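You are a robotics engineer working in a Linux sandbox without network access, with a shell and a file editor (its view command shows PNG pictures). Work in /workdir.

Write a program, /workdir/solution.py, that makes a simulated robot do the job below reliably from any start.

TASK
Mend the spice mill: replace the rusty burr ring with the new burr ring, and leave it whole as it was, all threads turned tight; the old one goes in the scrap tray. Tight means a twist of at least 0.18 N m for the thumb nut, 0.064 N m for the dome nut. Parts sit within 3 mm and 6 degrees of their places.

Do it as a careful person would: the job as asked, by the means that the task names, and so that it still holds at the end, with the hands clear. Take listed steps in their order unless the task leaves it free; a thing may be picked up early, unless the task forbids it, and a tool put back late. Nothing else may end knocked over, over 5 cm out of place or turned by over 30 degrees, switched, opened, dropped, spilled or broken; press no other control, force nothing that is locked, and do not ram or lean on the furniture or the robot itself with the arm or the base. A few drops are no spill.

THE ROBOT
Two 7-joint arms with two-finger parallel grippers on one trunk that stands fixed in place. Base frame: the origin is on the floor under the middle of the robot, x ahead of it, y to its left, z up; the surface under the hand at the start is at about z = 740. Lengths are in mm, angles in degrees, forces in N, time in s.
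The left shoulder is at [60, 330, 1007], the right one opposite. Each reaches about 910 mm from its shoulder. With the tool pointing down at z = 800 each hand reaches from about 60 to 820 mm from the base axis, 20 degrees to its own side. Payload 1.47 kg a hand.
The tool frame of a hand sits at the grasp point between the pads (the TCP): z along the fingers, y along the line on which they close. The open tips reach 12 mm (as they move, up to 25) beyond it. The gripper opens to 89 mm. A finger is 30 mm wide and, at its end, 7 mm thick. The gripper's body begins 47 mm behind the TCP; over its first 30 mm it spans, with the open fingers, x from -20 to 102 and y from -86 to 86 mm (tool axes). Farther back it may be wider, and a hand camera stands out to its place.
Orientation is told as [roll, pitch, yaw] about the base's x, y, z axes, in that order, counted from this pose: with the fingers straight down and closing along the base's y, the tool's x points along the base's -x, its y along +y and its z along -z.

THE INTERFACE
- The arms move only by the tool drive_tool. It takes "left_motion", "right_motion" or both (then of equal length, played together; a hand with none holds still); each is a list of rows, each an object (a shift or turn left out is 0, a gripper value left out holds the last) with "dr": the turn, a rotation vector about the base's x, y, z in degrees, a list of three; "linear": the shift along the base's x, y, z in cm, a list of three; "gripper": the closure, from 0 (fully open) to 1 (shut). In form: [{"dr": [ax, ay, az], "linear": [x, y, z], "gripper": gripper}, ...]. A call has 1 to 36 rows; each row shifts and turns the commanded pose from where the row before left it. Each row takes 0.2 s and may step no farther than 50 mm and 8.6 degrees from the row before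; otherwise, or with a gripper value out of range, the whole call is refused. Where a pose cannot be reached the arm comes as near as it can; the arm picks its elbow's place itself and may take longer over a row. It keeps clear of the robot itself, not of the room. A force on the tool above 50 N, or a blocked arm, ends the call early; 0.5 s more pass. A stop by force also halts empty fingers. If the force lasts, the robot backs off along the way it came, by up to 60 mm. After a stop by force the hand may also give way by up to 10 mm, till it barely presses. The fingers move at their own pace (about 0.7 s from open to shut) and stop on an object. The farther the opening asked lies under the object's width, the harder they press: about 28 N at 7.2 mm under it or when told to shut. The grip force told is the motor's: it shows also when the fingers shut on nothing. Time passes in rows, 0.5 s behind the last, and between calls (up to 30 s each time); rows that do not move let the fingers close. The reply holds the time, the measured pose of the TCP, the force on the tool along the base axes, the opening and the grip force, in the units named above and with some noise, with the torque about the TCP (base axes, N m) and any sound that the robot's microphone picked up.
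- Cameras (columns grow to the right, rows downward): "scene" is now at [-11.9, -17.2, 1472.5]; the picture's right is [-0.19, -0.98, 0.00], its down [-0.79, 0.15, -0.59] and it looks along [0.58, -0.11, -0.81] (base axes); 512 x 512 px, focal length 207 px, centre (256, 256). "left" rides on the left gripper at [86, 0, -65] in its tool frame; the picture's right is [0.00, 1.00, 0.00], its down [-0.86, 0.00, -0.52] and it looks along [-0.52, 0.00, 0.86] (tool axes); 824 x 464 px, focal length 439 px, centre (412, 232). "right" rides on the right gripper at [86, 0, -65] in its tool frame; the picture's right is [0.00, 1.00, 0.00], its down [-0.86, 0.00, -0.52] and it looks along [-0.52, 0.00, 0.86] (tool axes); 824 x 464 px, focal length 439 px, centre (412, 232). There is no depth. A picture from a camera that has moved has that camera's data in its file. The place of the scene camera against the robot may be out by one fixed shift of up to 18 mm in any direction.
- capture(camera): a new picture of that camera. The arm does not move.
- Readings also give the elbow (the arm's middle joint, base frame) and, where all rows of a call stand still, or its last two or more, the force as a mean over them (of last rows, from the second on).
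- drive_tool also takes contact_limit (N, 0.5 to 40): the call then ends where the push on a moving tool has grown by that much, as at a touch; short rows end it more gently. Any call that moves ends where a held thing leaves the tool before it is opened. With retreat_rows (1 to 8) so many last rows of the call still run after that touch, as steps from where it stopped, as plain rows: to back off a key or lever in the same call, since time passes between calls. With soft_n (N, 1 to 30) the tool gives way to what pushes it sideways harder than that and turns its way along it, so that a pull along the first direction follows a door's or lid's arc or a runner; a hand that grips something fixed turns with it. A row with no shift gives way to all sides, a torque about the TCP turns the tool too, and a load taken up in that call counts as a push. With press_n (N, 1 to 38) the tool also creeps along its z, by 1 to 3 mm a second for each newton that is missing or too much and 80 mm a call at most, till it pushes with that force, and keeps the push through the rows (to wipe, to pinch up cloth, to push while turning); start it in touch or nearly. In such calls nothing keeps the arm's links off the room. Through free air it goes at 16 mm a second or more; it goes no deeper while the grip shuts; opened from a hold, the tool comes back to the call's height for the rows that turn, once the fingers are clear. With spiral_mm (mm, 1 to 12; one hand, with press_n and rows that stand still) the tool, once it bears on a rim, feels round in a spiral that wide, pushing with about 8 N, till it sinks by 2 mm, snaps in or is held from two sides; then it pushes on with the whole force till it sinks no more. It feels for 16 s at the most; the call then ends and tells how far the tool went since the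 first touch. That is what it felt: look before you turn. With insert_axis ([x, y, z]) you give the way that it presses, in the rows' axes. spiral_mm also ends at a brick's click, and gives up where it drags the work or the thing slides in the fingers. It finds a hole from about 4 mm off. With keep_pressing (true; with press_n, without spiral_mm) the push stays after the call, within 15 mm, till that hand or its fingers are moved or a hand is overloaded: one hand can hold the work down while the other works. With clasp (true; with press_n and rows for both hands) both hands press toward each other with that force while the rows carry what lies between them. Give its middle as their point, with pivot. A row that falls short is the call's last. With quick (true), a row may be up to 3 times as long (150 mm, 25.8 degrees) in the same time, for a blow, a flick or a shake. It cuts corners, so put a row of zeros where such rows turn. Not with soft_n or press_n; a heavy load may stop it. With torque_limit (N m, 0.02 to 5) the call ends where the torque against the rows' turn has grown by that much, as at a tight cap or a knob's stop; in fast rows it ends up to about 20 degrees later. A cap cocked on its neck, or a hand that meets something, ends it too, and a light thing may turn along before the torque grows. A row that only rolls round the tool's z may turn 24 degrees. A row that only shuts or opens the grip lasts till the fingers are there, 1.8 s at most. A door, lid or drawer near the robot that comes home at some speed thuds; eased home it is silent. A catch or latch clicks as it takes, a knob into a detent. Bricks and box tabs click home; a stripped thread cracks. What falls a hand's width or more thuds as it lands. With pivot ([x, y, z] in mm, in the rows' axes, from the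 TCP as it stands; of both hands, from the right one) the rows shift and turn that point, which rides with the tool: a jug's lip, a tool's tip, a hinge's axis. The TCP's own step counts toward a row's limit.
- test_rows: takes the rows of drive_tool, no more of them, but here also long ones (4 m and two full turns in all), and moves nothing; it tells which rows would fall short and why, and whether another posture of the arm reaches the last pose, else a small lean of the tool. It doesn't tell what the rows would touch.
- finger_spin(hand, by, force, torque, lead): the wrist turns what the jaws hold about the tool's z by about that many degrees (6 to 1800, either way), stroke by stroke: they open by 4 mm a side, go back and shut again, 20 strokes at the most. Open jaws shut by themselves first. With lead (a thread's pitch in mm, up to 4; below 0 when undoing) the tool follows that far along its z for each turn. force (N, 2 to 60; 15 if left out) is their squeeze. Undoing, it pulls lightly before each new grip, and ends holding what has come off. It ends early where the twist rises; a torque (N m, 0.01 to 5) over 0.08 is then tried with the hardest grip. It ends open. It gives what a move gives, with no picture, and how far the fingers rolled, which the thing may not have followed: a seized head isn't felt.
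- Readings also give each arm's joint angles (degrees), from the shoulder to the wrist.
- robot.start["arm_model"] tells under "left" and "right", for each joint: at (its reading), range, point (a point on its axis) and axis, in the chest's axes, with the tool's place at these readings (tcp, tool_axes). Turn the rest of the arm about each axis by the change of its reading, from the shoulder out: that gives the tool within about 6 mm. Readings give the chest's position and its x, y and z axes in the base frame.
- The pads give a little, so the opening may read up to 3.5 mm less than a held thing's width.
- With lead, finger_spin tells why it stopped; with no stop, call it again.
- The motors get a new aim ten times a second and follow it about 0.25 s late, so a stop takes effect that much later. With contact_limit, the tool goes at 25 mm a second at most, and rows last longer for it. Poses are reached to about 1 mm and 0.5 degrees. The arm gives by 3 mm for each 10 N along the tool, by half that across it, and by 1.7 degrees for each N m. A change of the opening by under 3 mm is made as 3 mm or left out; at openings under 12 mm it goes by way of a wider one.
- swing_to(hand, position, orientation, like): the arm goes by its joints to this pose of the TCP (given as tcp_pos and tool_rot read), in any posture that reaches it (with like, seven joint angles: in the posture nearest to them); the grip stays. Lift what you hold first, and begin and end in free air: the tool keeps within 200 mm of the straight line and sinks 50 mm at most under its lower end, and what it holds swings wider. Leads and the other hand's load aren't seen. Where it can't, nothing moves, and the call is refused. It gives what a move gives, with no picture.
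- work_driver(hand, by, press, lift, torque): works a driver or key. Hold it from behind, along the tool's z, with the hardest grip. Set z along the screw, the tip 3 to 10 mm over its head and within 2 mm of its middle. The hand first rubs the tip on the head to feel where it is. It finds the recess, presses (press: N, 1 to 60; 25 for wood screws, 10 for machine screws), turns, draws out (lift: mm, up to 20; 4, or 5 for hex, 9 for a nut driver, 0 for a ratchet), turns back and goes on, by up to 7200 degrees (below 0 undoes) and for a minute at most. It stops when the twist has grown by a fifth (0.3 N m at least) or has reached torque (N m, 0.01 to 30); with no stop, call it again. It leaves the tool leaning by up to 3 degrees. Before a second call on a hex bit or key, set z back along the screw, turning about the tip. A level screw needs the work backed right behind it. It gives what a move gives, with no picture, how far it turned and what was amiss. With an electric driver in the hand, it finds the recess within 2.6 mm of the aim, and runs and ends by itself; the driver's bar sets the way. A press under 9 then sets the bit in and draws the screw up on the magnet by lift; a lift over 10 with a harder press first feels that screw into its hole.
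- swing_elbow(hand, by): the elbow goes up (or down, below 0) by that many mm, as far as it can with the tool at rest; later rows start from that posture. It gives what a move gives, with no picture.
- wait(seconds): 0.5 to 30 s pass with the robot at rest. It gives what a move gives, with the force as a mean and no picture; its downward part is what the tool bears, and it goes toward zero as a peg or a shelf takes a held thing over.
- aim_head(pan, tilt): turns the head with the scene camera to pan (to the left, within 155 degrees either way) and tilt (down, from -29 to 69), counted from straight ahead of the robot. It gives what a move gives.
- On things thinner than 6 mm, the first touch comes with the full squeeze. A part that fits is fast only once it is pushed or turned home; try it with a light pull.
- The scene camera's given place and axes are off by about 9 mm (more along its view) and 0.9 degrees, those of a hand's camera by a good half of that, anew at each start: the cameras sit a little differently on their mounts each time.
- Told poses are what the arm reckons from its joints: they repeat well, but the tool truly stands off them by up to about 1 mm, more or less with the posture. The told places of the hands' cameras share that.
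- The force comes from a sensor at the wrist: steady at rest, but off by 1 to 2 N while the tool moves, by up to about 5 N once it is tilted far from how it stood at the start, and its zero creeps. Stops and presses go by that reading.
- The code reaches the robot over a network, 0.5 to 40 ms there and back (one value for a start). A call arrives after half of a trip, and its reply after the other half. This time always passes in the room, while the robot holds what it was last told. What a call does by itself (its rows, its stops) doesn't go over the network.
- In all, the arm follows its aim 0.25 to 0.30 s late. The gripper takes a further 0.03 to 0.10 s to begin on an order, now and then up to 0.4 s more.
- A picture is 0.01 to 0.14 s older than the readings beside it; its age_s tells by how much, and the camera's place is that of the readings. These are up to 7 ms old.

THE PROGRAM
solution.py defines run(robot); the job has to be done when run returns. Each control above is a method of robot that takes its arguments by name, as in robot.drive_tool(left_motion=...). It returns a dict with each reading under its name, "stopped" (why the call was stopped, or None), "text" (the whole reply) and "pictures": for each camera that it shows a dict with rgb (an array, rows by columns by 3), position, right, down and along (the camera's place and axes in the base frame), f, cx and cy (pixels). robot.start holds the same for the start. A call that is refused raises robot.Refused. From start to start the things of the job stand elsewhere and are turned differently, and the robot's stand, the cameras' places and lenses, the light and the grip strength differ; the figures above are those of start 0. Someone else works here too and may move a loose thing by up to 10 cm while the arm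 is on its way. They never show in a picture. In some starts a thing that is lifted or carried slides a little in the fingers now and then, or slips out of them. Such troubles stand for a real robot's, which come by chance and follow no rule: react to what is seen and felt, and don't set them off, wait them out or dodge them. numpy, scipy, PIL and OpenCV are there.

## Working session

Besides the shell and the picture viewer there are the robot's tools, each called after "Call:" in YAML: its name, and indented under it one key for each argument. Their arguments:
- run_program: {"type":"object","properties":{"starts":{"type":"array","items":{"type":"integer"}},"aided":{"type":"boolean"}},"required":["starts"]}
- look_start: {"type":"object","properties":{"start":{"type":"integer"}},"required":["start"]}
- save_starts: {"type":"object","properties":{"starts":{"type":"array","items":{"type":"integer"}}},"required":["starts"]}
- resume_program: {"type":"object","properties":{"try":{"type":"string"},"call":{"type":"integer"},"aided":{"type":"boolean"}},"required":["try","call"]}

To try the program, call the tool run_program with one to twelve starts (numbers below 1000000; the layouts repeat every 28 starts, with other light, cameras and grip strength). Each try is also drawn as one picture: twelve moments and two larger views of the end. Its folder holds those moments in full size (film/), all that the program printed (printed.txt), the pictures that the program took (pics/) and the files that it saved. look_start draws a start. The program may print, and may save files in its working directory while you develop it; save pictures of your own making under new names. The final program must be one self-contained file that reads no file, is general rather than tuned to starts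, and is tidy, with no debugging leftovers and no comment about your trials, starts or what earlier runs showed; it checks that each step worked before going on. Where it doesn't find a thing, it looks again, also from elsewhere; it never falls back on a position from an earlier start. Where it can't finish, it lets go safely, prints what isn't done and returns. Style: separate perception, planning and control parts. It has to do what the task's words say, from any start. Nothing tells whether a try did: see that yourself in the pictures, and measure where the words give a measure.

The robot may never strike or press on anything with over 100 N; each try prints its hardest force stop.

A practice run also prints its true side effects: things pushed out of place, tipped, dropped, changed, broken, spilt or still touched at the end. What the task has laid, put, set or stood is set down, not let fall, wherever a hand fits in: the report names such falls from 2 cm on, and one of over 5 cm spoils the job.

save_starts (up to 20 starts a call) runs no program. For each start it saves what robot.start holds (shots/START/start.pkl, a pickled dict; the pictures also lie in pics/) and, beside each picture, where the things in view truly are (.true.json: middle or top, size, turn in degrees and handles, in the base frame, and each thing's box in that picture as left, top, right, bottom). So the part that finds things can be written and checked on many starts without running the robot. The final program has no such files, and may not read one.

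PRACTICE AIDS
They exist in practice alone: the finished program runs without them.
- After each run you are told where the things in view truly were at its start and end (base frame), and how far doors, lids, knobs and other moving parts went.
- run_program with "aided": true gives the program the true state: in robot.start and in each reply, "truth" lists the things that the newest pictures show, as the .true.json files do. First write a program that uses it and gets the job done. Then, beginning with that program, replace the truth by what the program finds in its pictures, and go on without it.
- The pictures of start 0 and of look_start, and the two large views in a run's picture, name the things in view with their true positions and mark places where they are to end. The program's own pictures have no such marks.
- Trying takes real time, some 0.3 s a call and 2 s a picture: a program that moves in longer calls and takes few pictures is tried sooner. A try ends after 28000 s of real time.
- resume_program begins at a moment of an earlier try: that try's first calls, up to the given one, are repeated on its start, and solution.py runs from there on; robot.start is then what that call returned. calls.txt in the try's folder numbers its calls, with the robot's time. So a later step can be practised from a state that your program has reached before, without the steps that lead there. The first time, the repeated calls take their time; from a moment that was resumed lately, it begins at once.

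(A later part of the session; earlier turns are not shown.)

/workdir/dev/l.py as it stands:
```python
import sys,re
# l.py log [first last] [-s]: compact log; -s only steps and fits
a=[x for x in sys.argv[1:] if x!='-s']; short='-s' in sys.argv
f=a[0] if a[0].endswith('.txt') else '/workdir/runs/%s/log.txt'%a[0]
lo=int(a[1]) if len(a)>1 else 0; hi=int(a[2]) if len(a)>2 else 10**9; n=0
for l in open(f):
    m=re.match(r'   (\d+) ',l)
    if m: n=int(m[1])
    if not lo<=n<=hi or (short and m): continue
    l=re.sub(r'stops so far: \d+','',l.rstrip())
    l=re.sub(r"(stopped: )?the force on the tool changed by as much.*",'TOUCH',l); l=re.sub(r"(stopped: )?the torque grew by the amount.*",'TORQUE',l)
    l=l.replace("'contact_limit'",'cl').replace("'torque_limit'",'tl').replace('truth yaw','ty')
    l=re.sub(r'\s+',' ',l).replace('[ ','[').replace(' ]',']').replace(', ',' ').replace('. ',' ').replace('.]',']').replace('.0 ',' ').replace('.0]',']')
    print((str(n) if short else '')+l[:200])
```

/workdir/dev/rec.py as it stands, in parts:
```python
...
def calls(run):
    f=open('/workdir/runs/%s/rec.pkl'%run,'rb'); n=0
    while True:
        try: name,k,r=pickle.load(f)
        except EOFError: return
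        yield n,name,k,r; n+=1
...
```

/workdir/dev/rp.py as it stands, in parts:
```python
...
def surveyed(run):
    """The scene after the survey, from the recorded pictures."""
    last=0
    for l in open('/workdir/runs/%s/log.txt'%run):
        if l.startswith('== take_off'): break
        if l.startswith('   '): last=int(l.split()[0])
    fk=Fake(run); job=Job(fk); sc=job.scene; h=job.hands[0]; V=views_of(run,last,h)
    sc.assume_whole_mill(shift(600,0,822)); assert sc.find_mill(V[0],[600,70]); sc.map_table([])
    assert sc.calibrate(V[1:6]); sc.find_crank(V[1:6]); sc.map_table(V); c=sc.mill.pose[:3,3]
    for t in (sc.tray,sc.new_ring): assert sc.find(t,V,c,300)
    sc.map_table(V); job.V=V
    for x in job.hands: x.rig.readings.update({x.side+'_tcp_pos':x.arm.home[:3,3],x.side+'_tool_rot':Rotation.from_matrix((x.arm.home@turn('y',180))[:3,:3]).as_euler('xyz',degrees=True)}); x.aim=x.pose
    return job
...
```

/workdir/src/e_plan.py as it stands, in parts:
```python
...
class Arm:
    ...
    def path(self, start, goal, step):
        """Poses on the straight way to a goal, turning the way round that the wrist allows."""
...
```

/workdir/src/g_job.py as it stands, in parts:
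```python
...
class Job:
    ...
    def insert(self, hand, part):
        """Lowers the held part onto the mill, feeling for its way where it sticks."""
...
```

```bash
cd /workdir && cat src/c_*.py
```

```text
# ======================================================================================
# Perception: pictures, and the fitting of shapes to their edges
# ======================================================================================

CAMERA_MOUNT = shift(86, 0, -65) @ turn('y', -31.0) @ turn('z', 90)


class Camera:
    """How a hand's camera truly sits against its mount."""

    def __init__(self):
        self.error = np.eye(4)
        self.calibrated = False


class View:
    """One picture of a hand's camera, with the fingers that hide a part of it."""

    def __init__(self, picture, camera, tcp, gap):
        axes = np.column_stack([picture['right'], picture['down'], picture['along']])
        self.tool = pose(tcp, Rotation.from_matrix(axes).as_matrix() @ CAMERA_MOUNT[:3, :3].T)
        self.camera = camera
        self.focal = float(picture['f'])
        self.centre = np.array([picture['cx'], picture['cy']], float) - 0.5
        self.fingers = finger_shape(gap).placed(self.tool)
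        self.tones, self.contrast = tones_of(np.asarray(picture['rgb'], np.float32))
        self.size = np.array(self.contrast.shape[::-1])

    @property
    def pose(self):
        return self.tool @ CAMERA_MOUNT @ self.camera.error

    @property
    def eye(self):
        return self.pose[:3, 3]

    def project(self, points):
        local = apply(inverse(self.pose), points)
        return local[..., :2] / np.maximum(local[..., 2:], 1.0) * self.focal + self.centre

    def scale(self, point):
        """Pixels to the mm at a point."""
        return self.focal / max(apply(inverse(self.pose), point)[2], 50.0)

    def contains(self, pixels, border=4):
        return np.all((pixels >= border) & (pixels <= self.size - 1 - border), -1)

    def silhouette(self, shapes, margin=3):
        """The pixels that show the fingers or one of the shapes."""
        mask = np.zeros(self.contrast.shape, np.uint8)
        triangles = np.concatenate([shape.triangles for shape in [self.fingers, *shapes]])
        triangles = triangles[np.all(apply(inverse(self.pose), triangles)[..., 2] > 10, 1)]
        for corners in self.project(triangles).round().astype(np.int32):
            cv2.fillConvexPoly(mask, corners, 1)
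        return cv2.dilate(mask, np.ones((2 * margin + 1,) * 2, np.uint8)) > 0

    def hidden(self, points, shapes, slack=1.0):
        """Which points lie behind the fingers or one of the shapes."""
        triangles = np.concatenate([shape.triangles for shape in [self.fingers, *shapes]]) - self.eye
        normals = np.cross(triangles[:, 1] - triangles[:, 0], triangles[:, 2] - triangles[:, 0])
        offsets = np.sum(normals * triangles[:, 0], 1)
        triangles, normals, offsets = (values[offsets < 0] for values in (triangles, normals, offsets))
        rays = points - self.eye
        rays *= 1 - slack / np.linalg.norm(rays, axis=1, keepdims=True)
        covered = rays @ normals.T < offsets
        for k in range(3):
            covered &= rays @ np.cross(triangles[:, k], triangles[:, k - 1]).T >= 0
        return covered.any(1)

    def edge_field(self, others=None):
        """At each pixel, the direction of its edge as a vector of twice the angle; blank on the other shapes."""
        dx, dy = (cv2.Sobel(self.tones, -1, *order) / 4 for order in ((1, 0), (0, 1)))
        xx, yy, xy = ((first * second).sum(2) for first, second in ((dx, dx), (dy, dy), (dx, dy)))
        field = np.dstack([xx - yy, 2 * xy]) / (xx + yy + (1.5 * self.contrast) ** 2)[..., None]
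        if others is not None:
            field[self.silhouette(others, 2)] = 0
        return field


def tones_of(rgb):
    """Lightness and two colour differences on a log scale, and the step in them that stands out of the grain."""
    smooth = cv2.GaussianBlur(rgb, (0, 0), 0.7) + 14
    red, green, blue = np.moveaxis(np.log(smooth), 2, 0)
    tones = np.dstack([(red + green + blue) / 3, 0.9 * (red - green), 0.6 * (green - blue)])
    level = cv2.blur(smooth.mean(2), (7, 7))
    grain = np.median(np.linalg.norm(tones[2:] - tones[:-2], axis=2) * level[1:-1])
    return tones, np.hypot(0.022, 1.5 * grain / level).astype(np.float32)


def sample(image, pixels):
    """Reads an image between its pixels; outside of it, zeros."""
    flat = np.asarray(pixels, np.float32).reshape(-1, 2)
    rows = np.concatenate([flat, np.zeros((256 - len(flat) % 256, 2), np.float32)]).reshape(-1, 256, 2)
    values = cv2.remap(image, rows, None, cv2.INTER_LINEAR)
    return values.reshape(-1, *image.shape[2:])[:len(flat)].reshape(*pixels.shape[:-1], *image.shape[2:])


class Trace:
    """Points along the edges that draw a shape in a view, in the shape's own frame.

    Where the other shapes are given, only points that the picture shows are kept.
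    """

    def __init__(self, view, shape, frame, others=None, most=500):
        self.view = view
        edges = shape.outline(apply(inverse(frame), view.eye))
        ends = view.project(apply(frame, edges))
        lengths = np.minimum(np.linalg.norm(ends[:, 1] - ends[:, 0], axis=1), 300)
        reached = np.cumsum(lengths)
        marks = np.arange(0.1, reached[-1], max(2.5, reached[-1] / most))
        index = np.searchsorted(reached, marks)
        along = edges[index, 1] - edges[index, 0]
        points = edges[index, 1] - along * ((reached[index] - marks) / lengths[index])[:, None]
        placed = apply(frame, points)
        shown = view.contains(view.project(placed)) | (others is None)
        shown[shown] = ~view.hidden(placed[shown], [shape.placed(frame), *(others or [])])
        self.points = points[shown]
        self.tangents = (along / np.linalg.norm(along, axis=1, keepdims=True))[shown]

    def __len__(self):
        return len(self.points)

    def pixels(self, frame):
        """Where the points fall in the picture, and the directions across their edges."""
        pixels = self.view.project(apply(frame, self.points))
        along = self.view.project(apply(frame, self.points + 0.2 * self.tangents)) - pixels
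        along /= np.linalg.norm(along, axis=1, keepdims=True) + 1e-9
        return pixels, along[:, ::-1] * [1, -1]

    def agreement(self, frame, shifts, field):
        """For each shift of the frame, how well an edge field runs along the points."""
        x, y = self.pixels(frame)[1].T
        values = sample(field, self.view.project(apply(frame, self.points) + shifts[:, None]))
        return (values[..., 0] @ (x * x - y * y) + values[..., 1] @ (2 * x * y)) / (len(self) + 10)

    def match(self, frame, reach):
        """Finds each point's nearest clear edge; keeps its line in the picture and a weight."""
        pixels, self.across = self.pixels(frame)
        offsets = np.arange(-reach - 1.5, reach + 1.51, 0.5)
        lines = np.clip(pixels[:, None] + offsets[:, None] * self.across[:, None], 1, self.view.size - 2)
        along = self.across[:, None, ::-1] * [1, -1]
        tones = sum(sample(self.view.tones, lines + side * along) for side in (-1, 0, 1)) / 3
        strength = np.linalg.norm(tones[:, 4:] - tones[:, :-4], axis=2)
        before, here, after, offsets = strength[:, :-2], strength[:, 1:-1], strength[:, 2:], offsets[3:-3]
        contrast = sample(self.view.contrast, pixels)[:, None] + 1e-3
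        clear = here ** 2 / (here ** 2 + contrast ** 2) * ((here >= before) & (here > after))
        best = np.argmax(clear * np.exp(-0.5 * (offsets / (0.7 * reach)) ** 2), 1)
        before, here, after, self.weights = (values[np.arange(len(best)), best]
                                             for values in (before, here, after, clear))
        found = offsets[best] + 0.25 * (before - after) / np.minimum(before - 2 * here + after, -1e-6)
        self.levels = np.sum(pixels * self.across, 1) + np.where(self.weights > 0, found, 0)

    def misses(self, frame):
        return np.sum(self.view.project(apply(frame, self.points)) * self.across, 1) - self.levels

    def support(self, frame):
        """For each point, from 0 to 1, how clearly an edge passes through it."""
        self.match(frame, 2.5)
        return self.weights * np.exp(-0.5 * (self.misses(frame) / 0.9) ** 2)


Sighting = collections.namedtuple('Sighting', 'pose support points')


def sighting(traces, frame):
    support = np.concatenate([trace.support(frame) for trace in traces])
    return Sighting(frame, float(support.sum() / (len(support) + 8)), len(support))


def robust_fit(misses, start, spread, weights, scale):
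    """Reweighted least squares on small parameters, which are expected within their spread of zero."""
    free = np.flatnonzero(spread)
    base = misses(start)
    slopes = np.column_stack([(misses(start + 1e-4 * axis) - base) / 1e-4 for axis in np.eye(len(start))[free]])
    springs = 3 / spread[free] ** 2
    step = np.zeros(len(free))
    for _ in range(5):
        trust = weights / (1 + ((base + slopes @ step) / scale) ** 2) ** 2
        normal = slopes.T @ (slopes * trust[:, None]) + np.diag(springs)
        step = np.linalg.solve(normal, -springs * start[free] - slopes.T @ (trust * base))
    result = start.copy()
    result[free] += step
    return result


def freedom(shifts, turns):
    """How far a pose may be off: three shifts in mm and three turns in degrees; 0 holds it fast."""
    return np.concatenate([shifts, np.radians(turns)])


LEVEL = freedom((8, 8, 0), (0, 0, 10))
LOOSE = freedom((3, 3, 4), (8, 8, 8))


def fit(views, shape, frame, spread=LEVEL, others=(), pivot=None, reaches=(5, 4, 3, 2, 2)):
    """Moves a shape onto the edges in the views, along and about the axes of a pivot or its own."""
    pivot = frame if pivot is None else pivot

    def moved(change):
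        return pivot @ nudge(change) @ inverse(pivot) @ frame

    change = np.zeros(6)
    for turn_number, reach in enumerate(reaches):
        if turn_number % 3 == 0:
            traces = [Trace(view, shape, moved(change), others) for view in views]
        for trace in traces:
            trace.match(moved(change), reach)
        change = robust_fit(lambda trial: np.concatenate([trace.misses(moved(trial)) for trace in traces]), change,
                            spread, np.concatenate([trace.weights for trace in traces]), reach / 2.5)
    return sighting(traces, moved(change))


def grid(*spans):
    """All combinations of steps; each span is (reach, step)."""
    axes = [np.arange(-round(reach / step), round(reach / step) + 1) * step for reach, step in spans]
    return np.stack(np.meshgrid(*axes, indexing='ij'), -1).reshape(-1, len(axes))


def sweep(view, shape, frames, shifts, field, others=None):
    """For each of the frames, its best shift on an edge field; gives (agreement, frame), the best first."""
    found = []
    for frame in frames:
        scores = Trace(view, shape, frame, others, 160).agreement(frame, shifts, field)
        found.append((scores.max(), pose(shifts[scores.argmax()]) @ frame))
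    return sorted(found, key=lambda entry: -entry[0])


def blurred(field, pixels):
    return cv2.GaussianBlur(field, (0, 0), max(pixels, 1.0))


def search_step(shape):
    """The steps, in mm and in degrees, that a search for this shape may take."""
    step = float(np.clip(shape.radius / 9, 1.5, 6))
    return step, float(np.degrees(2 * step / shape.radius))


def fit_among(view, shape, frame, trials, shifts, spread, others, pivot=None):
    """Fits a shape where it is expected, unless one of the trial frames at one of the shifts is clearly better."""
    step = np.linalg.norm(shifts[1] - shifts[0])
    field = blurred(view.edge_field(), 0.8 * step * view.scale(frame[:3, 3]))
    guesses = sweep(view, shape, trials, shifts, field, others)[:3]
    expected = fit([view], shape, frame, spread, others, pivot)
    best = best_of(fit([view], shape, guess, spread, others, pivot) for _, guess in guesses)
    return best if best.support > expected.support + 0.04 else expected


def fit_nearby(view, shape, frame, reach, swing, others, spread=LEVEL):
    """Finds a shape that may have moved on its level by a reach in mm and a swing in degrees."""
    step, turn_step = search_step(shape)
    step = min(step, reach / 4)
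    pivot = pose(frame[:3, 3])
    trials = [pivot @ turn('z', yaw) @ inverse(pivot) @ frame for (yaw,) in grid((swing, turn_step))]
    return fit_among(view, shape, frame, trials, grid((reach, step), (reach, step), (0, 1)), spread, others, pivot)


def fit_in_hand(view, shape, frame, others):
    """Finds a held shape that may have slid or swung between the pads."""
    pads = view.tool @ PADS
    trials = [pads @ turn('y', swing) @ inverse(pads) @ frame for (swing,) in grid((16, 4))]
    shifts = grid((9, 1), (0, 1), (9, 1)) @ pads[:3, :3].T
    return fit_among(view, shape, frame, trials, shifts, freedom((3, 0.7, 3), (0.7, 4, 0.7)), others, pads)


def best_of(sightings):
    return max(sightings, key=lambda seen: seen.support, default=Sighting(None, 0.0, 0))


def search(views, shape, stances, centre, reach, others=(), possible=None):
    """Searches a square of a level plane for a shape in one of its stances; gives the best sighting."""
    step, _ = search_step(shape)
    tile = 100.0
    shifts = grid((tile / 2, step), (tile / 2, step), (0, 1))
    guesses = []
    for view in views:
        field, found = view.edge_field(others), []
        for middle in centre + grid((reach, tile), (reach, tile), (0, 1)):
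            places = shifts if possible is None else shifts[possible(middle + shifts)]
            places = places[view.contains(view.project(middle + places))]
            if len(places):
                frames = [pose(middle) @ stance for stance in stances]
                found += sweep(view, shape, frames, places, blurred(field, step * view.scale(middle)))[:2]
        guesses += [guess for _, guess in sorted(found, key=lambda entry: -entry[0])[:4]]

    def settle(guess, reaches):
        return fit(views, shape, guess, LEVEL, others, pose(guess[:3, 3]), reaches)

    best = best_of(settle(guess, (7, 5, 4, 3, 2, 2)) for guess in guesses)
    if best.pose is None:
        return best
    return best_of(settle(pose(side) @ best.pose, (3, 3, 2, 2)) for side in grid((3, 3), (3, 3), (0, 1)))


def calibrate(views, shape, frame, others):
    """Finds the camera's error together with the pose of an upright shape that it saw from several sides."""
    camera = views[0].camera
    traces = [own_trace(view, shape, frame, others) for view in views]
    spread = np.concatenate([freedom((8, 8, 15), (1.5, 1.5, 1.5)), freedom((30, 30, 10), (0, 0, 10))])

    def misses(change):
        camera.error = nudge(change[:6])
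        return np.concatenate([trace.misses(frame @ nudge(change[6:])) for trace in traces])

    change = np.zeros(12)
    for reach in (30, 12, 6, 3, 2, 2, 2):
        if reach <= 3:
            traces = [Trace(view, shape, frame @ nudge(change[6:]), others) for view in views]
            for trace in traces:
                trace.match(frame @ nudge(change[6:]), reach)
        change = robust_fit(misses, change, spread, np.concatenate([trace.weights for trace in traces]), reach / 2.5)
        misses(change)
    return sighting(traces, frame @ nudge(change[6:]))


def own_trace(view, shape, frame, others):
    """Matches a shape's edges in one view, wherever the camera's unknown error has put them."""
    field = view.edge_field()
    ray = apply(inverse(view.pose), frame[:3, 3])
    axes = view.pose[:3, :3] @ np.column_stack([[1, 0, 0], [0, 1, 0], ray / ray[2]])
    for reach, step, blur in ((24, 2.4, 4.0), (4, 0.8, 1.5)):
        shifts = grid((reach, step), (reach, step), (1.3 * reach, 2 * step)) @ axes.T
        frame = sweep(view, shape, [frame], shifts, blurred(field, blur), others)[0][1]
    frame = fit([view], shape, frame, freedom((5, 5, 5), (2, 2, 3)), others).pose
    trace = Trace(view, shape, frame, others)
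    trace.match(frame, 2)
    return trace
```

```bash
cd /workdir && ls runs | tail -15 && cat > dev/j.py <<'E'
import sys; sys.path.insert(0,'/workdir/dev')
from rec import calls
import numpy as np
np.set_printoptions(suppress=True,precision=0,linewidth=220)
run=sys.argv[1]; lo,hi=int(sys.argv[2]),int(sys.argv[3])
for n,name,k,r in calls(run):
    if n>hi: break
    if n<lo or isinstance(r,str) or name=='capture': continue
    h=k.get('hand') or ('left' if 'left_motion' in k else 'right')
    print(n,name[:5],h[0],len(k.get(h+'_motion',[])),np.array(r[h+'_tcp_pos']),np.array(r[h+'_tool_rot']),np.array(r[h+'_joint angles']))
E
R=$(ls runs | grep 021 | grep 221); echo $R; python dev/j.py $R 300 335; python dev/l.py $R 295 335 -s
```

```text
020_start131
020_start134
020_start138
021_start196
021_start199
021_start200
021_start201
021_start203
021_start205
021_start207
021_start210
021_start212
021_start215
021_start218
021_start221
021_start221
300 drive l 7 [380. 243. 821.] [  0.   0. 180.] [ 21. -11.  -6. 156.  -2.  35.  17.]
301 drive l 1 [380. 242. 821.] [  0.   0. 180.] [ 21. -11.  -6. 156.  -2.  35.  17.]
302 drive l 5 [379. 242. 867.] [  0.   0. 180.] [ 21. -18.  -6. 154.  -2.  45.  17.]
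303 drive l 4 [379. 242. 955.] [  0.   0. 180.] [ 20. -27.  -4. 145.  -2.  62.  17.]
304 drive l 1 [379. 242. 954.] [  0.   0. 180.] [ 20. -27.  -4. 145.  -2.  62.  17.]
305 drive l 17 [555. 176. 954.] [-0. 40. 90.] [  46.   13.  -48.  114.   54.   70. -117.]
306 swing l 0 [555. 177. 954.] [-0. 40. 90.] [  30.   10.  -30.  114.   51.   67. -115.]
307 swing l 0 [555. 177. 954.] [-0. 40. 90.] [  13.    9.  -11.  115.   48.   64. -113.]
308 drive l 13 [555. 177. 898.] [-0. 40. 90.] [  12.   14.  -10.  118.   52.   59. -119.]
310 drive l 2 [555. 177. 888.] [-0. 40. 90.] [  12.   15.  -10.  118.   52.   59. -121.]
311 drive l 12 [555. 177. 853.] [-0. 40. 90.] [  12.   19.   -9.  118.   55.   56. -125.]
312 drive l 1 [555. 177. 853.] [-0. 40. 90.] [  12.   19.   -9.  118.   55.   56. -125.]
313 drive l 36 [554. 177. 958.] [-0. 40. 90.] [  12.    9.  -10.  115.   47.   65. -113.]
314 drive l 3 [554. 177. 963.] [-0. 40. 90.] [  12.    8.  -10.  114.   47.   65. -112.]
315 drive l 23 [372.  91. 963.] [   0.   40. -131.] [-33. -58.  76. 133.  18.  63.  76.]
316 swing l 0 [371.  91. 965.] [   0.   40. -131.] [-31. -53.  76. 133.  12.  62.  81.]
317 drive l 4 [371.  91. 907.] [   0.   40. -131.] [-34. -53.  84. 137.  16.  55.  84.]
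318 drive l 13 [371.  91. 847.] [   0.   40. -131.] [-40. -53.  95. 139.  20.  47.  87.]
320 drive l 25 [376. 100. 847.] [-0. 40. 78.] [ -30.   31.   43.  122. -149.  -40.   62.]
321 swing l 0 [377. 100. 848.] [-0. 40. 78.] [ -18.   27.   28.  123. -138.  -44.   52.]
322 swing l 0 [377. 101. 848.] [-0. 40. 78.] [  -6.   25.   13.  125. -130.  -48.   45.]
323 drive l 4 [377. 101. 832.] [-0. 40. 78.] [  -7.   27.   14.  125. -130.  -46.   43.]
324 drive l 2 [377. 101. 817.] [-0. 40. 78.] [  -7.   29.   14.  125. -128.  -44.   40.]
325 drive l 19 [377. 101. 787.] [-0. 40. 78.] [  -8.   34.   14.  125. -127.  -41.   36.]
326 drive l 7 [377. 101. 787.] [-0. 40. 78.] [  -8.   34.   14.  125. -127.  -41.   36.]
327 drive l 1 [377. 101. 787.] [-0. 40. 78.] [  -8.   34.   14.  125. -127.  -41.   36.]
328 drive l 4 [377. 100. 832.] [ 0. 40. 79.] [  -5.   26.   12.  125. -129.  -46.   43.]
329 drive l 5 [377. 100. 950.] [-0. 40. 79.] [  -1.   12.   10.  119. -135.  -60.   60.]
330 drive l 1 [377. 100. 950.] [-0. 40. 79.] [  -1.   12.   10.  119. -135.  -60.   60.]
331 drive l 18 [556. 170. 950.] [  -0.   -0. -180.] [  40.   55.  -58.   56. -136.  -88.  175.]
332 swing l 0 [555. 170. 950.] [   0.   -0. -180.] [  40.   54.  -58.   57. -136.  -88.  175.]
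333 drive l 2 [555. 170. 950.] [   0.   -0. -180.] [  40.   54.  -58.   57. -136.  -88.  175.]
335 drive l 1 [555. 170. 950.] [   0.   -0. -180.] [  40.   54.  -58.   57. -136.  -88.  175.]
297 * fit_among -> seen([379 243 785.5] yaw -0 tilt 0.2 sup 0.71/325) 0.1s
297 * refit_held hopper ->  ERR [0 0.1 0.2] ty 180 tilt 0 0.1s
297== set_down left [379.4 242.6 821.6] yaw -180 tilt 0
302== take_off rusty burr ring
302== recover rusty burr ring
302== free rusty burr ring
302== send_home right
302== close_on_mill left rusty burr ring .
308== check_mill left
309 * fit_among -> seen([554.7 171 822.4] yaw -0 tilt 0 sup 0.82/103) 0.0s
314== scrap left rusty burr ring
319 * fit_among -> seen([374.6 94.2 804.3] yaw -221 tilt 0.6 sup 0.67/392) 0.2s
319 * refit_held rusty burr ring ->  ERR [0.4 0.9 0.6] ty -41 tilt 0 0.2s
319 * fit_among -> seen([375.7 94.9 740.4] yaw 18.8 tilt 0 sup 0.77/223) 0.1s
319 * refit scrap tray -> True ERR [-0.3 -0.1 -0.1] ty -161 tilt 0 0.1s
323== set_down left [377.1 100.7 787.2] yaw 79 tilt 40
328== put_on new burr ring
328== recover new burr ring
328== fetch new burr ring
328== send_home right
333== check_mill left
334 * fit_among -> seen([554.6 170.8 822.5] yaw 0 tilt 0 sup 0.81/283) 0.1s
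334 * fit_among -> seen([555.2 170.7 822.5] yaw 0 tilt 0 sup 0.62/260) 0.0s
334 * refit_spindle -> True 0.1s
334== pick_up new burr ring choice(0.1 left [5.5 3.2 42.9] yaw 30 tilt 40)
334== send_home right
```

```bash
cd /workdir && for s in 201 205 218; do echo "--- $s"; n=$(grep -m1 -o '^\[[0-9]*\]' runs/021_start$s/printed.txt | head -1); cat runs/021_start$s/printed.txt | head -12 | cut -c1-150; done; W=170 dev/ll 021_start201 184 192; W=170 dev/ll 021_start205 186 194;  W=170 dev/ll 021_start218 182 189
```

```text
--- 201
[191] Trying to take off the thumb nut: the thumb nut slipped out of the fingers.
[420] Trying to put on the thumb nut: the thumb nut slipped out of the fingers.
[547] The thumb nut is tight at 0.36 N m after 6.4 turns.
[561] Trying to put on the thumb nut: the thumb nut slipped out of the fingers.
[710] The thumb nut is tight at 0.33 N m after 6.3 turns.
[788] The dome nut is tight at 0.25 N m after 6.1 turns.
[798] The mill is mended, and the rusty ring is in the scrap tray.
[798] t=1620
--- 205
[193] Trying to take off the thumb nut: the thumb nut slipped out of the fingers.
[222] Trying to take off the thumb nut: the thumb nut was not between the fingers.
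[555] The thumb nut is tight at 0.29 N m after 6.1 turns.
[669] The thumb nut is tight at 0.30 N m after 6.1 turns.
[749] The dome nut is tight at 0.26 N m after 6.1 turns.
[759] The mill is mended, and the rusty ring is in the scrap tray.
[759] t=1582
--- 218
[188] Trying to take off the thumb nut: the thumb nut slipped out of the fingers.
[210] Trying to take off the thumb nut: the thumb nut was not where it had been seen.
[269] Trying to take off the thumb nut: the thumb nut was not found.
[324] Trying to take off the thumb nut: the thumb nut was not found.
[384] Trying to take off the thumb nut: the thumb nut was not found.
[407] Trying to take off the thumb nut: the thumb nut was not where it had been seen.
[468] Trying to take off the thumb nut: the thumb nut was not found.
[472] Not done: take off the thumb nut; take off the thumb nut; take off the hopper; take off the rusty burr ring; put on the new burr ring; put on th
[472] t=1020
 184 n6 t410 p[657.1 221.7 860.9] r[-0.1 0.4 -171.3] F[0.6 0 -0.2] Tz-0.01 g32.8
 185 n6 t411 p[656.8 222.1 861.1] r[0.1 0.3 -99.1] F[0.2 0.1 0.6] Tz-0.02 g24
 186 n6 t413 p[656.3 222.1 860.2] r[-0.1 0.3 -171.3] F[0.1 0.1 0.2] Tz-0.02 g33.2
 187 n6 t415 p[656.4 222.1 860.7] r[0.1 0.2 -99.2] F[0.4 0.4 0.2] Tz-0.01 g26
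 188 n11 {cl: 3.5} t418 p[656.9 222.1 874.9] r[0.1 0.2 -99.3] F[0.3 -0.2 -0.3] Tz-0.01 g26
 189 n5 {cl: 20} t420 p[656.7 221.8 887.2] r[0.1 0.2 -99.3] F[0.6 -0.1 -0.5] Tz-0.01 g26
== park left thumb nut
 190 n3 t424 p[656.7 222.3 919.4] r[0.1 0.2 -99.3] F[0.4 0.3 -0.3] Tz-0.02 g26
 191 n11 t426 p[717.8 142.9 918.9] r[0.6 1.3 -147.2] F[0 0.2 0.3] Tz-0.02 g16.4 heard: thud row 9 : the held thing left the tool; 
PRINT Trying to take off the thumb nut: the thumb nut slipped out of the fingers.
== take_off thumb nut
== recover thumb nut
== send_home right
== search_for left thumb nut .
== look_round left  .
 192 n4 t427 p[717.8 142.5 989.8] r[1.2 2 -147.1] F[0.1 0 0.2] Tz-0.02 g16.4
 186 n6 t414 p[607.2 73.2 861.3] r[0.1 -0.2 -98.6] F[0.7 0.2 0.8] Tz-0.02 g24.2
 187 n6 t416 p[607.1 73 861.3] r[-0.1 0.1 -170.6] F[0.8 0.2 0.1] Tz-0.02 g33.1
 188 n6 t417 p[607.3 73 861.4] r[0.1 -0.2 -98.5] F[0.6 0.2 0.9] Tz-0.02 g26.1
 189 n11 {cl: 3.5} t420 p[607.3 73.2 874.9] r[0.1 -0.2 -98.5] F[0.8 0.3 0.2] Tz-0.02 g26.1
 190 n6 {cl: 20} t422 p[607.1 73.1 887.5] r[0.1 -0.2 -98.5] F[1 0.4 0.1] Tz-0.02 g26.1
== park left thumb nut
 191 n4 t426 p[607 72.9 951.3] r[0.1 -0.2 -98.5] F[0.5 0.3 -0.3] Tz-0.03 g26.1
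 192 n25 t432 p[554.5 -107.3 950.8] r[0 -0.3 111.9] F[0.9 0.8 0] Tz-0.02 g26.1
 193 n5 t433 p[554.3 -106.7 873.8] r[0 -0.3 112] F[0.7 0.3 0.4] Tz-0.02 g16.4 heard: thud row 5 : the held thing left the tool; 
PRINT Trying to take off the thumb nut: the thumb nut slipped out of the fingers.
== take_off thumb nut
== recover thumb nut
== send_home right
== search_for left thumb nut .
== look_round left  .
 194 n5 t435 p[554.5 -107 989.8] r[0 -0.2 112] F[0.8 0.3 0.5] Tz-0.02 g16.4
 182 n6 t401 p[556.6 122 860.4] r[-0.3 0.2 -98.8] F[-0.3 -0.2 0] Tz0.01 g25.5
 183 n6 t403 p[556.5 121.5 860.3] r[-0.4 0.4 -171.2] F[0.5 -0.2 0.2] Tz0.01 g33.7
 184 n6 t405 p[556.4 121.9 860.4] r[-0.3 0.3 -98.9] F[0.1 -0.6 0.3] Tz0.01 g24.1
 185 n11 {cl: 3.5} t408 p[556.8 122.2 874.6] r[-0.3 0.3 -99] F[0.1 -0.4 -0.2] Tz0.01 g24.1
 186 n5 {cl: 20} t410 p[556.5 122.2 886.8] r[-0.3 0.3 -99] F[0.3 -0.5 -0.6] Tz0.01 g24.1
== park left thumb nut
 187 n3 t412 p[556.6 122.2 918.1] r[-0.3 0.3 -99] F[0.1 -0.5 -0.2] Tz0.02 g24.1
 188 n11 t413 p[433.2 133.6 918.6] r[-0.1 0.3 -99] F[0.2 -0.4 0.2] Tz0.01 g15.5 row 6 : the held thing left the tool; 
PRINT Trying to take off the thumb nut: the thumb nut slipped out of the fingers.
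== take_off thumb nut
== recover thumb nut
== send_home right
== search_for left thumb nut .
== look_round left  .
 189 n4 t415 p[433.2 133.9 989.7] r[-0.3 0.3 -99] F[0.1 -0.5 0.3] Tz0.02 g15.5
```

```bash
cd /workdir && grep -H "slipped\|has slid" runs/*/printed.txt | sed 's/runs\///; s/\/printed.txt//; s/Trying to//' | cut -c1-120; grep -H "held thing left" runs/0{19,20,21}*/log.txt | sed 's/runs\///; s/\/log.txt//' | cut -c1-215 | sed 's/j3=.*heard/heard/'
```

```text
019_start13:[439]  take off the hopper: the hopper slipped out of the fingers.
020_start112:[426]  take off the thumb nut: the thumb nut slipped out of the fingers.
020_start116:[1376]  put on the thumb nut: the thumb nut slipped out of the fingers.
020_start131:[144]  take off the crank: the crank slipped out of the fingers.
020_start134:[1300]  put on the thumb nut: the thumb nut has slid in the fingers.
020_start138:[3474]  put on the dome nut: the dome nut slipped out of the fingers.
021_start201:[191]  take off the thumb nut: the thumb nut slipped out of the fingers.
021_start201:[420]  put on the thumb nut: the thumb nut slipped out of the fingers.
021_start201:[561]  put on the thumb nut: the thumb nut slipped out of the fingers.
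021_start203:[103]  take off the crank: the crank slipped out of the fingers.
021_start205:[193]  take off the thumb nut: the thumb nut slipped out of the fingers.
021_start218:[188]  take off the thumb nut: the thumb nut slipped out of the fingers.
019_start13:   439 drive l n35 {'contact_limit': 20} t676 p[555.3, 19.2, 937.0] r[-0.1, 0.0, -179.7] F[-0.9, 0.4, 0.4] Tz0.00 g12.8 j3=15 stopped in row 12 (left hand): the held thing left the tool; the commanded po
020_start112:   426 drive l n8 {'contact_limit': 20} t674 p[503.9, -81.6, 885.9] r[-0.3, 0.2, 84.9] F[0.2, 0.4, 0.6] Tz-0.01 g15.9 j3=0 stopped in row 7 (left hand): the held thing left the tool; the commanded pose 
020_start114:   5495 drive l n3  t5241 p[555.6, 170.0, 976.5] r[0.1, -0.6, -150.2] F[0.0, 1.1, 0.4] Tz0.04 g15.9 j3=5 stopped in row 3 (left hand): the held thing left the tool; the commanded pose is now the measure
020_start114:   7460 drive l n3  t7001 p[555.7, 166.9, 978.7] r[-2.2, 1.7, -160.5] F[-0.3, 0.5, -0.1] Tz0.05 g15.3 j3=7 stopped in row 3 (left hand): the held thing left the tool; the commanded pose is now the measu
020_start114:   7980 drive l n3  t7594 p[549.3, 167.3, 928.7] r[-1.0, 0.0, -77.9] F[1.0, 0.4, 2.1] Tz0.04 g36.0 j3=-1 stopped in row 3 (left hand): the held thing left the tool; the commanded pose is now the measure
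020_start114:   7992 drive l n36 {'torque_limit': 0.08} t7608 p[560.3, 166.9, 940.4] r[0.9, 0.2, -125.8] F[1.7, -0.6, 2.3] Tz0.07 g12.0 j3=2 stopped in row 4 (left hand): the held thing left the tool; the commanded 
020_start114:   8118 drive l n1  t7728 p[569.3, 160.9, 930.1] r[-0.5, 4.0, 171.9] F[-0.1, 0.7, -0.5] Tz0.04 g24.9 j3=8 stopped in row 1 (left hand): the held thing left the tool; the commanded pose is now the measur
020_start114:   8120 drive l n1  t7730 p[572.8, 160.4, 932.2] r[-0.3, 4.7, 172.1] F[1.1, -0.2, -0.7] Tz0.06 g14.7 j3=8 stopped in row 1 (left hand): the held thing left the tool; the commanded pose is now the measur
020_start115:   9405 drive l n3  t8227 p[623.7, 28.5, 976.9] r[-0.2, 0.2, -157.1] F[-0.7, -1.7, 0.1] Tz-0.04 g15.6 j3=0 stopped in row 3 (left hand): the held thing left the tool; the commanded pose is now the measu
020_start116:   1376 drive l n2  t1781 p[718.8, 99.1, 797.5] r[-0.3, 24.6, 89.9] F[-0.4, -0.1, -0.5] Tz0.04 g13.6 j3=10 stopped in row 2 (left hand): the held thing left the tool; the commanded pose is now the measu
020_start127:   4176 drive l n3  t3804 p[451.6, 122.6, 920.0] r[-0.3, 0.7, 35.2] F[-1.8, -0.9, -0.3] Tz0.01 g16.0 j3=19 stopped in row 3 (left hand): the held thing left the tool; the commanded pose is now the measu
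020_start127:   7237 drive l n3  t6630 p[482.8, 157.8, 980.1] r[0.3, 0.1, -157.1] F[-1.9, 0.0, 1.4] Tz0.02 g15.0 j3=12 stopped in row 3 (left hand): the held thing left the tool; the commanded pose is now the measur
020_start127:   8637 drive l n3  t7897 p[483.0, 159.0, 980.0] r[0.8, 0.2, -151.1] F[-1.4, 0.3, 1.6] Tz0.04 g13.3 j3=11 stopped in row 3 (left hand): the held thing left the tool; the commanded pose is now the measur
020_start128:   5116 drive l n3  t4659 p[745.3, 223.4, 919.4] r[-0.2, 0.1, -164.3] F[0.2, -1.1, 1.6] Tz-0.02 g15.6 j3=-1 stopped in row 3 (left hand): the held thing left the tool; the commanded pose is now the meas
020_start128:   5408 drive l n3  t5022 p[749.3, 232.9, 914.7] r[0.1, 0.4, -95.7] F[-0.1, -1.0, 1.1] Tz-0.02 g16.3 j3=-12 stopped in row 3 (left hand): the held thing left the tool; the commanded pose is now the meas
020_start128:   8393 drive l n3  t7486 p[747.4, 234.2, 914.8] r[0.0, -0.5, -155.2] F[0.0, -0.8, -0.5] Tz0.02 g16.1 j3=-2 stopped in row 3 (left hand): the held thing left the tool; the commanded pose is now the meas
020_start128:   8672 drive l n3  t7838 p[747.2, 235.2, 912.4] r[0.3, 0.0, -93.3] F[0.4, 0.0, 0.9] Tz0.03 g16.1 j3=-12 stopped in row 3 (left hand): the held thing left the tool; the commanded pose is now the measure
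020_start13:   2708 drive l n2  t2810 p[562.6, 19.5, 995.4] r[1.2, 0.1, -160.9] F[-1.1, 0.3, 0.5] Tz0.02 g15.2 j3=5 stopped in row 2 (left hand): the held thing left the tool; the commanded pose is now the measured 
020_start131:   144 drive r n25  t304 p[569.2, 95.4, 955.3] r[-0.4, -1.7, -37.2] F[0.2, -0.5, -0.3] Tz0.00 g4.4 heard: thud, thud, thud stopped in row 23 (right hand): the held thing left the tool; the command
020_start138:   3417 drive l n3  t3454 p[656.6, 70.5, 976.5] r[0.0, -0.5, -156.8] F[-1.3, 0.2, 0.5] Tz0.01 g15.5 j3=-1 stopped in row 3 (left hand): the held thing left the tool; the commanded pose is now the measur
020_start138:   3474 drive l n2  t3550 p[654.6, 69.5, 983.9] r[0.3, -0.3, -83.8] F[-1.6, 0.3, 0.2] Tz0.01 g16.1 j3=-27 stopped in row 2 (left hand): the held thing left the tool; the commanded pose is now the measur
021_start201:   191 drive l n11  t426 p[717.8, 142.9, 918.9] r[0.6, 1.3, -147.2] F[0.0, 0.2, 0.3] Tz-0.02 g16.4 heard: thud stopped in row 9 (left hand): the held thing left the tool; the commanded pose is no
021_start201:   420 drive l n4  t879 p[621.8, 48.3, 791.9] r[0.1, -0.2, 90.6] F[0.1, 0.1, -0.2] Tz0.00 g15.6 j3=-91 stopped in row 4 (left hand): the held thing left the tool; the commanded pose is now the measured 
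021_start201:   561 drive l n7  t1161 p[725.5, 145.0, 918.8] r[0.1, 0.0, -179.2] F[0.2, -0.1, -0.2] Tz0.00 g16.4 heard: thud stopped in row 7 (left hand): the held thing left the tool; the commanded pose is n
021_start203:   103 drive l n5  t245 p[503.3, -164.6, 901.1] r[0.1, -1.9, 179.9] F[1.0, -0.2, -0.4] Tz-0.01 g4.7 heard: thud stopped in row 3 (left hand): the held thing left the tool; the commanded pose is now
021_start205:   193 drive l n5  t433 p[554.3, -106.7, 873.8] r[0.0, -0.3, 112.0] F[0.7, 0.3, 0.4] Tz-0.02 g16.4 heard: thud stopped in row 5 (left hand): the held thing left the tool; the commanded pose is now
021_start218:   188 drive l n11  t413 p[433.2, 133.6, 918.6] r[-0.1, 0.3, -99.0] F[0.2, -0.4, 0.2] Tz0.01 g15.5 j3=-7 stopped in row 6 (left hand): the held thing left the tool; the commanded pose is now the measure
```

```bash
cd /workdir && python dev/l.py 021_start218 188 270 -s | cut -c1-150 | head -90
```

```text
188PRINT Trying to take off the thumb nut: the thumb nut slipped out of the fingers.
188== take_off thumb nut
188== recover thumb nut
188== send_home right
188== search_for left thumb nut .
188== look_round left  .
195 * search -> seen([461 161.5 739.6] yaw 1.4 tilt 0 sup 0.55/127) 1.1s
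195 * search -> seen([721.4 266.3 752.8] yaw -58 tilt 90 sup 0.56/63) 16.8s
195 * search -> seen([460.1 -153.1 753.6] yaw 1.7 tilt 180 sup 0.45/123) 1.4s
195 * search -> seen([569.5 136 825.2] yaw 0.5 tilt 0 sup 0.30/98) 0.4s
195 * search -> seen([440 137.3 838.4] yaw -72.5 tilt 90 sup 0.28/176) 2.3s
195 * search -> seen([566.7 89.1 839.2] yaw -0 tilt 180 sup 0.43/14) 0.5s
195 * find thumb nut -> True ERR [0.1 1.1 -3.1] ty 60 tilt 24 22.7s
195== look_round left   110
205 * search -> seen([460.6 160.2 739.6] yaw 2 tilt 0 sup 0.42/236) 0.7s
205 * search -> seen([456.3 171.1 752.8] yaw -64.2 tilt 90 sup 0.28/265) 2.3s
205 * search -> seen([460 158.2 753.6] yaw -2.5 tilt 180 sup 0.32/317) 0.5s
205 * find thumb nut -> True ERR [-0.1 0.2 -0.5] ty 60 tilt 24 3.6s
205== pick_up thumb nut choice(1.3 left [-4 6.9 30] yaw -60 tilt 0)
205== send_home right
210 * fit_among -> seen([460.9 157.3 741.8] yaw 8.1 tilt 15.7 sup 0.33/161) 0.1s
210 * refit thumb nut -> False ERR [-0.1 0.2 -0.5] ty 60 tilt 24 0.1s
210PRINT Trying to take off the thumb nut: the thumb nut was not where it had been seen.
210== take_off thumb nut
210== recover thumb nut
210== send_home right
210== search_for left thumb nut .
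210== look_round left  .
219 * search -> seen([460.8 160.9 739.6] yaw -0.1 tilt 0 sup 0.52/143) 1.2s
219 * find thumb nut -> True ERR [-0.2 0.9 -2.4] ty 60 tilt 24 1.3s
219== look_round left   110
230 * search -> seen([461.9 162 739.6] yaw -1.5 tilt 0 sup 0.44/248) 0.4s
230 * find thumb nut -> False ERR [-0.2 0.9 -2.4] ty 60 tilt 24 0.5s
230 * search -> seen([757.6 309.2 739.6] yaw -0.9 tilt 0 sup 0.39/64) 1.0s
230 * find thumb nut -> False ERR [-0.2 0.9 -2.4] ty 60 tilt 24 1.0s
230== look_round left  .
237 * search -> seen([656.1 272.8 739.6] yaw 0.5 tilt 0 sup 0.36/126) 1.9s
237 * find thumb nut -> False ERR [7.8 142.9 -86.4] ty -180 tilt 0 1.9s
237== look_round left  .
244 * search -> seen([670.6 -133.9 739.6] yaw -0.2 tilt 0 sup 0.40/83) 2.3s
244 * find thumb nut -> False ERR [-0.2 0.9 -2.4] ty 60 tilt 24 2.3s
244== look_round left  .
250 * search -> seen([384.2 68.7 739.6] yaw 0.1 tilt 0 sup 0.45/44) 2.4s
250 * find thumb nut -> False ERR [-0.2 0.9 -2.4] ty 60 tilt 24 2.4s
250== look_round left  .
257 * search -> seen([437.3 -55.9 739.6] yaw -0.4 tilt 0 sup 0.50/81) 2.7s
257 * find thumb nut -> True ERR [-15.7 -73.9 -86.4] ty -180 tilt 0 2.7s
257== look_round left   110
269 * search -> seen([447.2 -45.4 739.6] yaw -1.4 tilt 0 sup 0.24/362) 0.5s
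269 * find thumb nut -> False ERR [-15.7 -73.9 -86.4] ty -180 tilt 0 0.5s
269 * search -> seen([384.5 66.1 739.6] yaw -1 tilt 0 sup 0.37/174) 2.3s
269 * find thumb nut -> False ERR [-15.7 -73.9 -86.4] ty -180 tilt 0 2.3s
269PRINT Trying to take off the thumb nut: the thumb nut was not found.
269== take_off thumb nut
269== recover thumb nut
269== send_home right
269== search_for left thumb nut .
269== look_round left  .
```

```bash
cd /workdir && grep " capture" runs/021_start218/log.txt | awk '$1>188 && $1<212 {printf "%s ",$1}'; echo; python dev/rec.py 021_start218 pic 198 201 205 210
```

```text
193 195 199 202 205 210 Traceback (most recent call last):
  File "/workdir/dev/rec.py", line 17, in <module>
    im=img(r)[::-1,::-1,::-1]; im=(255*(im/255.)**0.7).astype(np.uint8).copy(); cv2.putText(im,str(n),(5,20),0,0.7,(0,255,255),2); ims.append(im)
       ~~~^^^
  File "/workdir/dev/rec.py", line 9, in img
    p=list(r['pictures'].values())[0]; return cv2.imdecode(p['rgb'],1)
      ~~~~~~~~~~~~~~~~~~~~~~~~~~~~^^^
IndexError: list index out of range
```

View /workdir/dev/v.png

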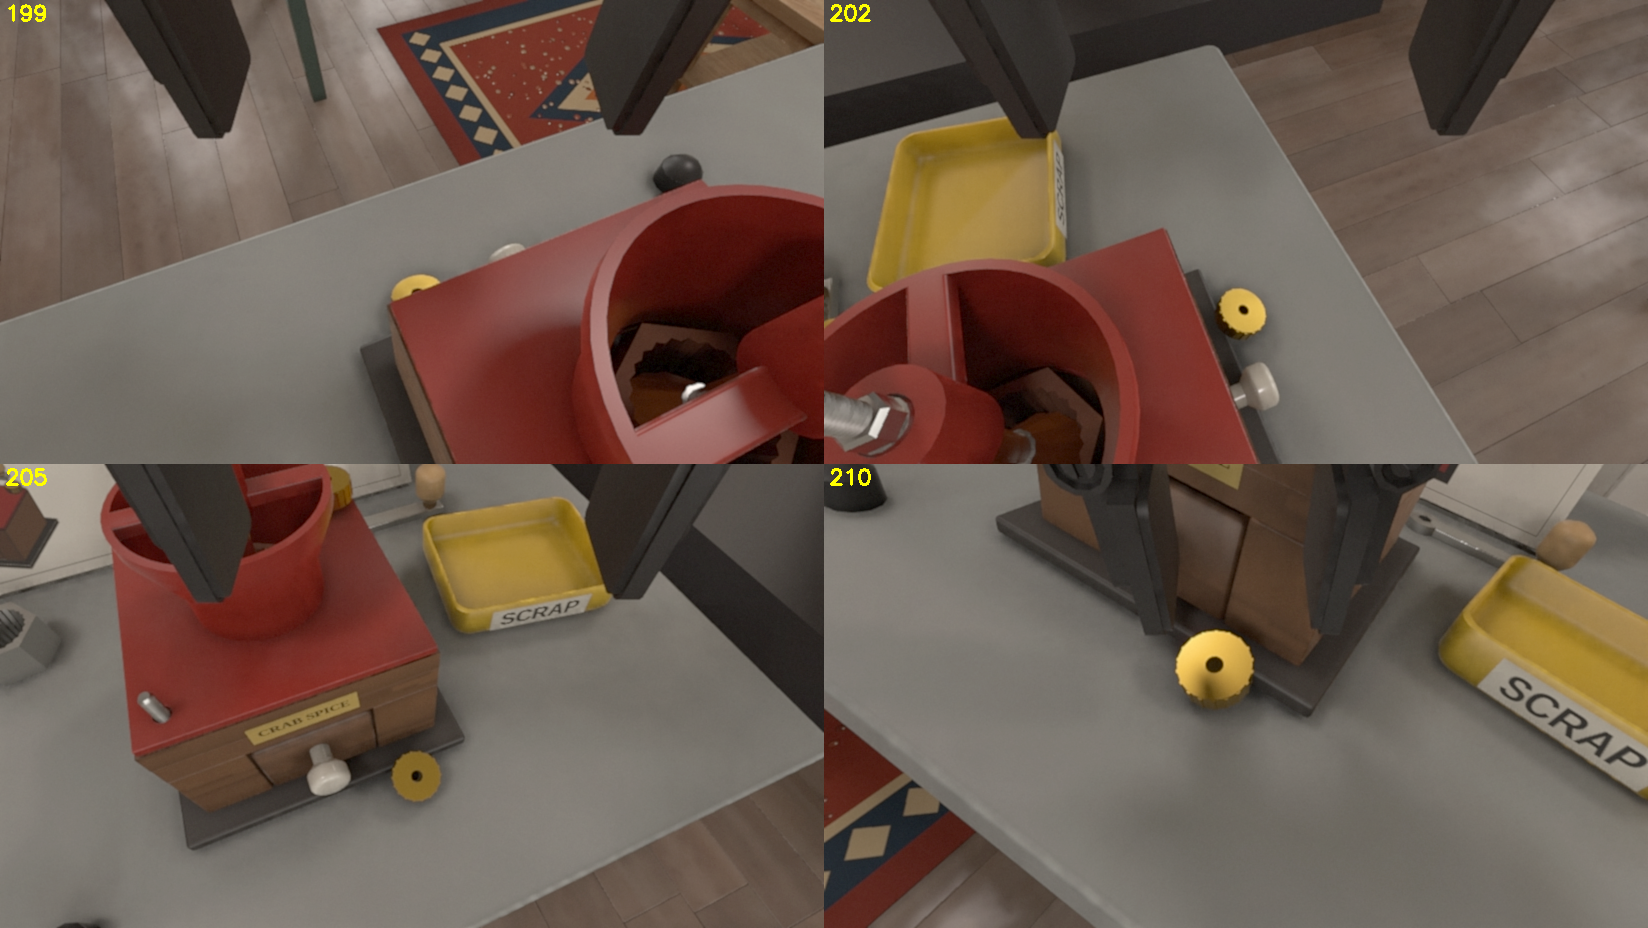

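```bash
cd /workdir && python dev/rec.py 021_start218 pic 199 202 205 210
```

```text
(no output)
```

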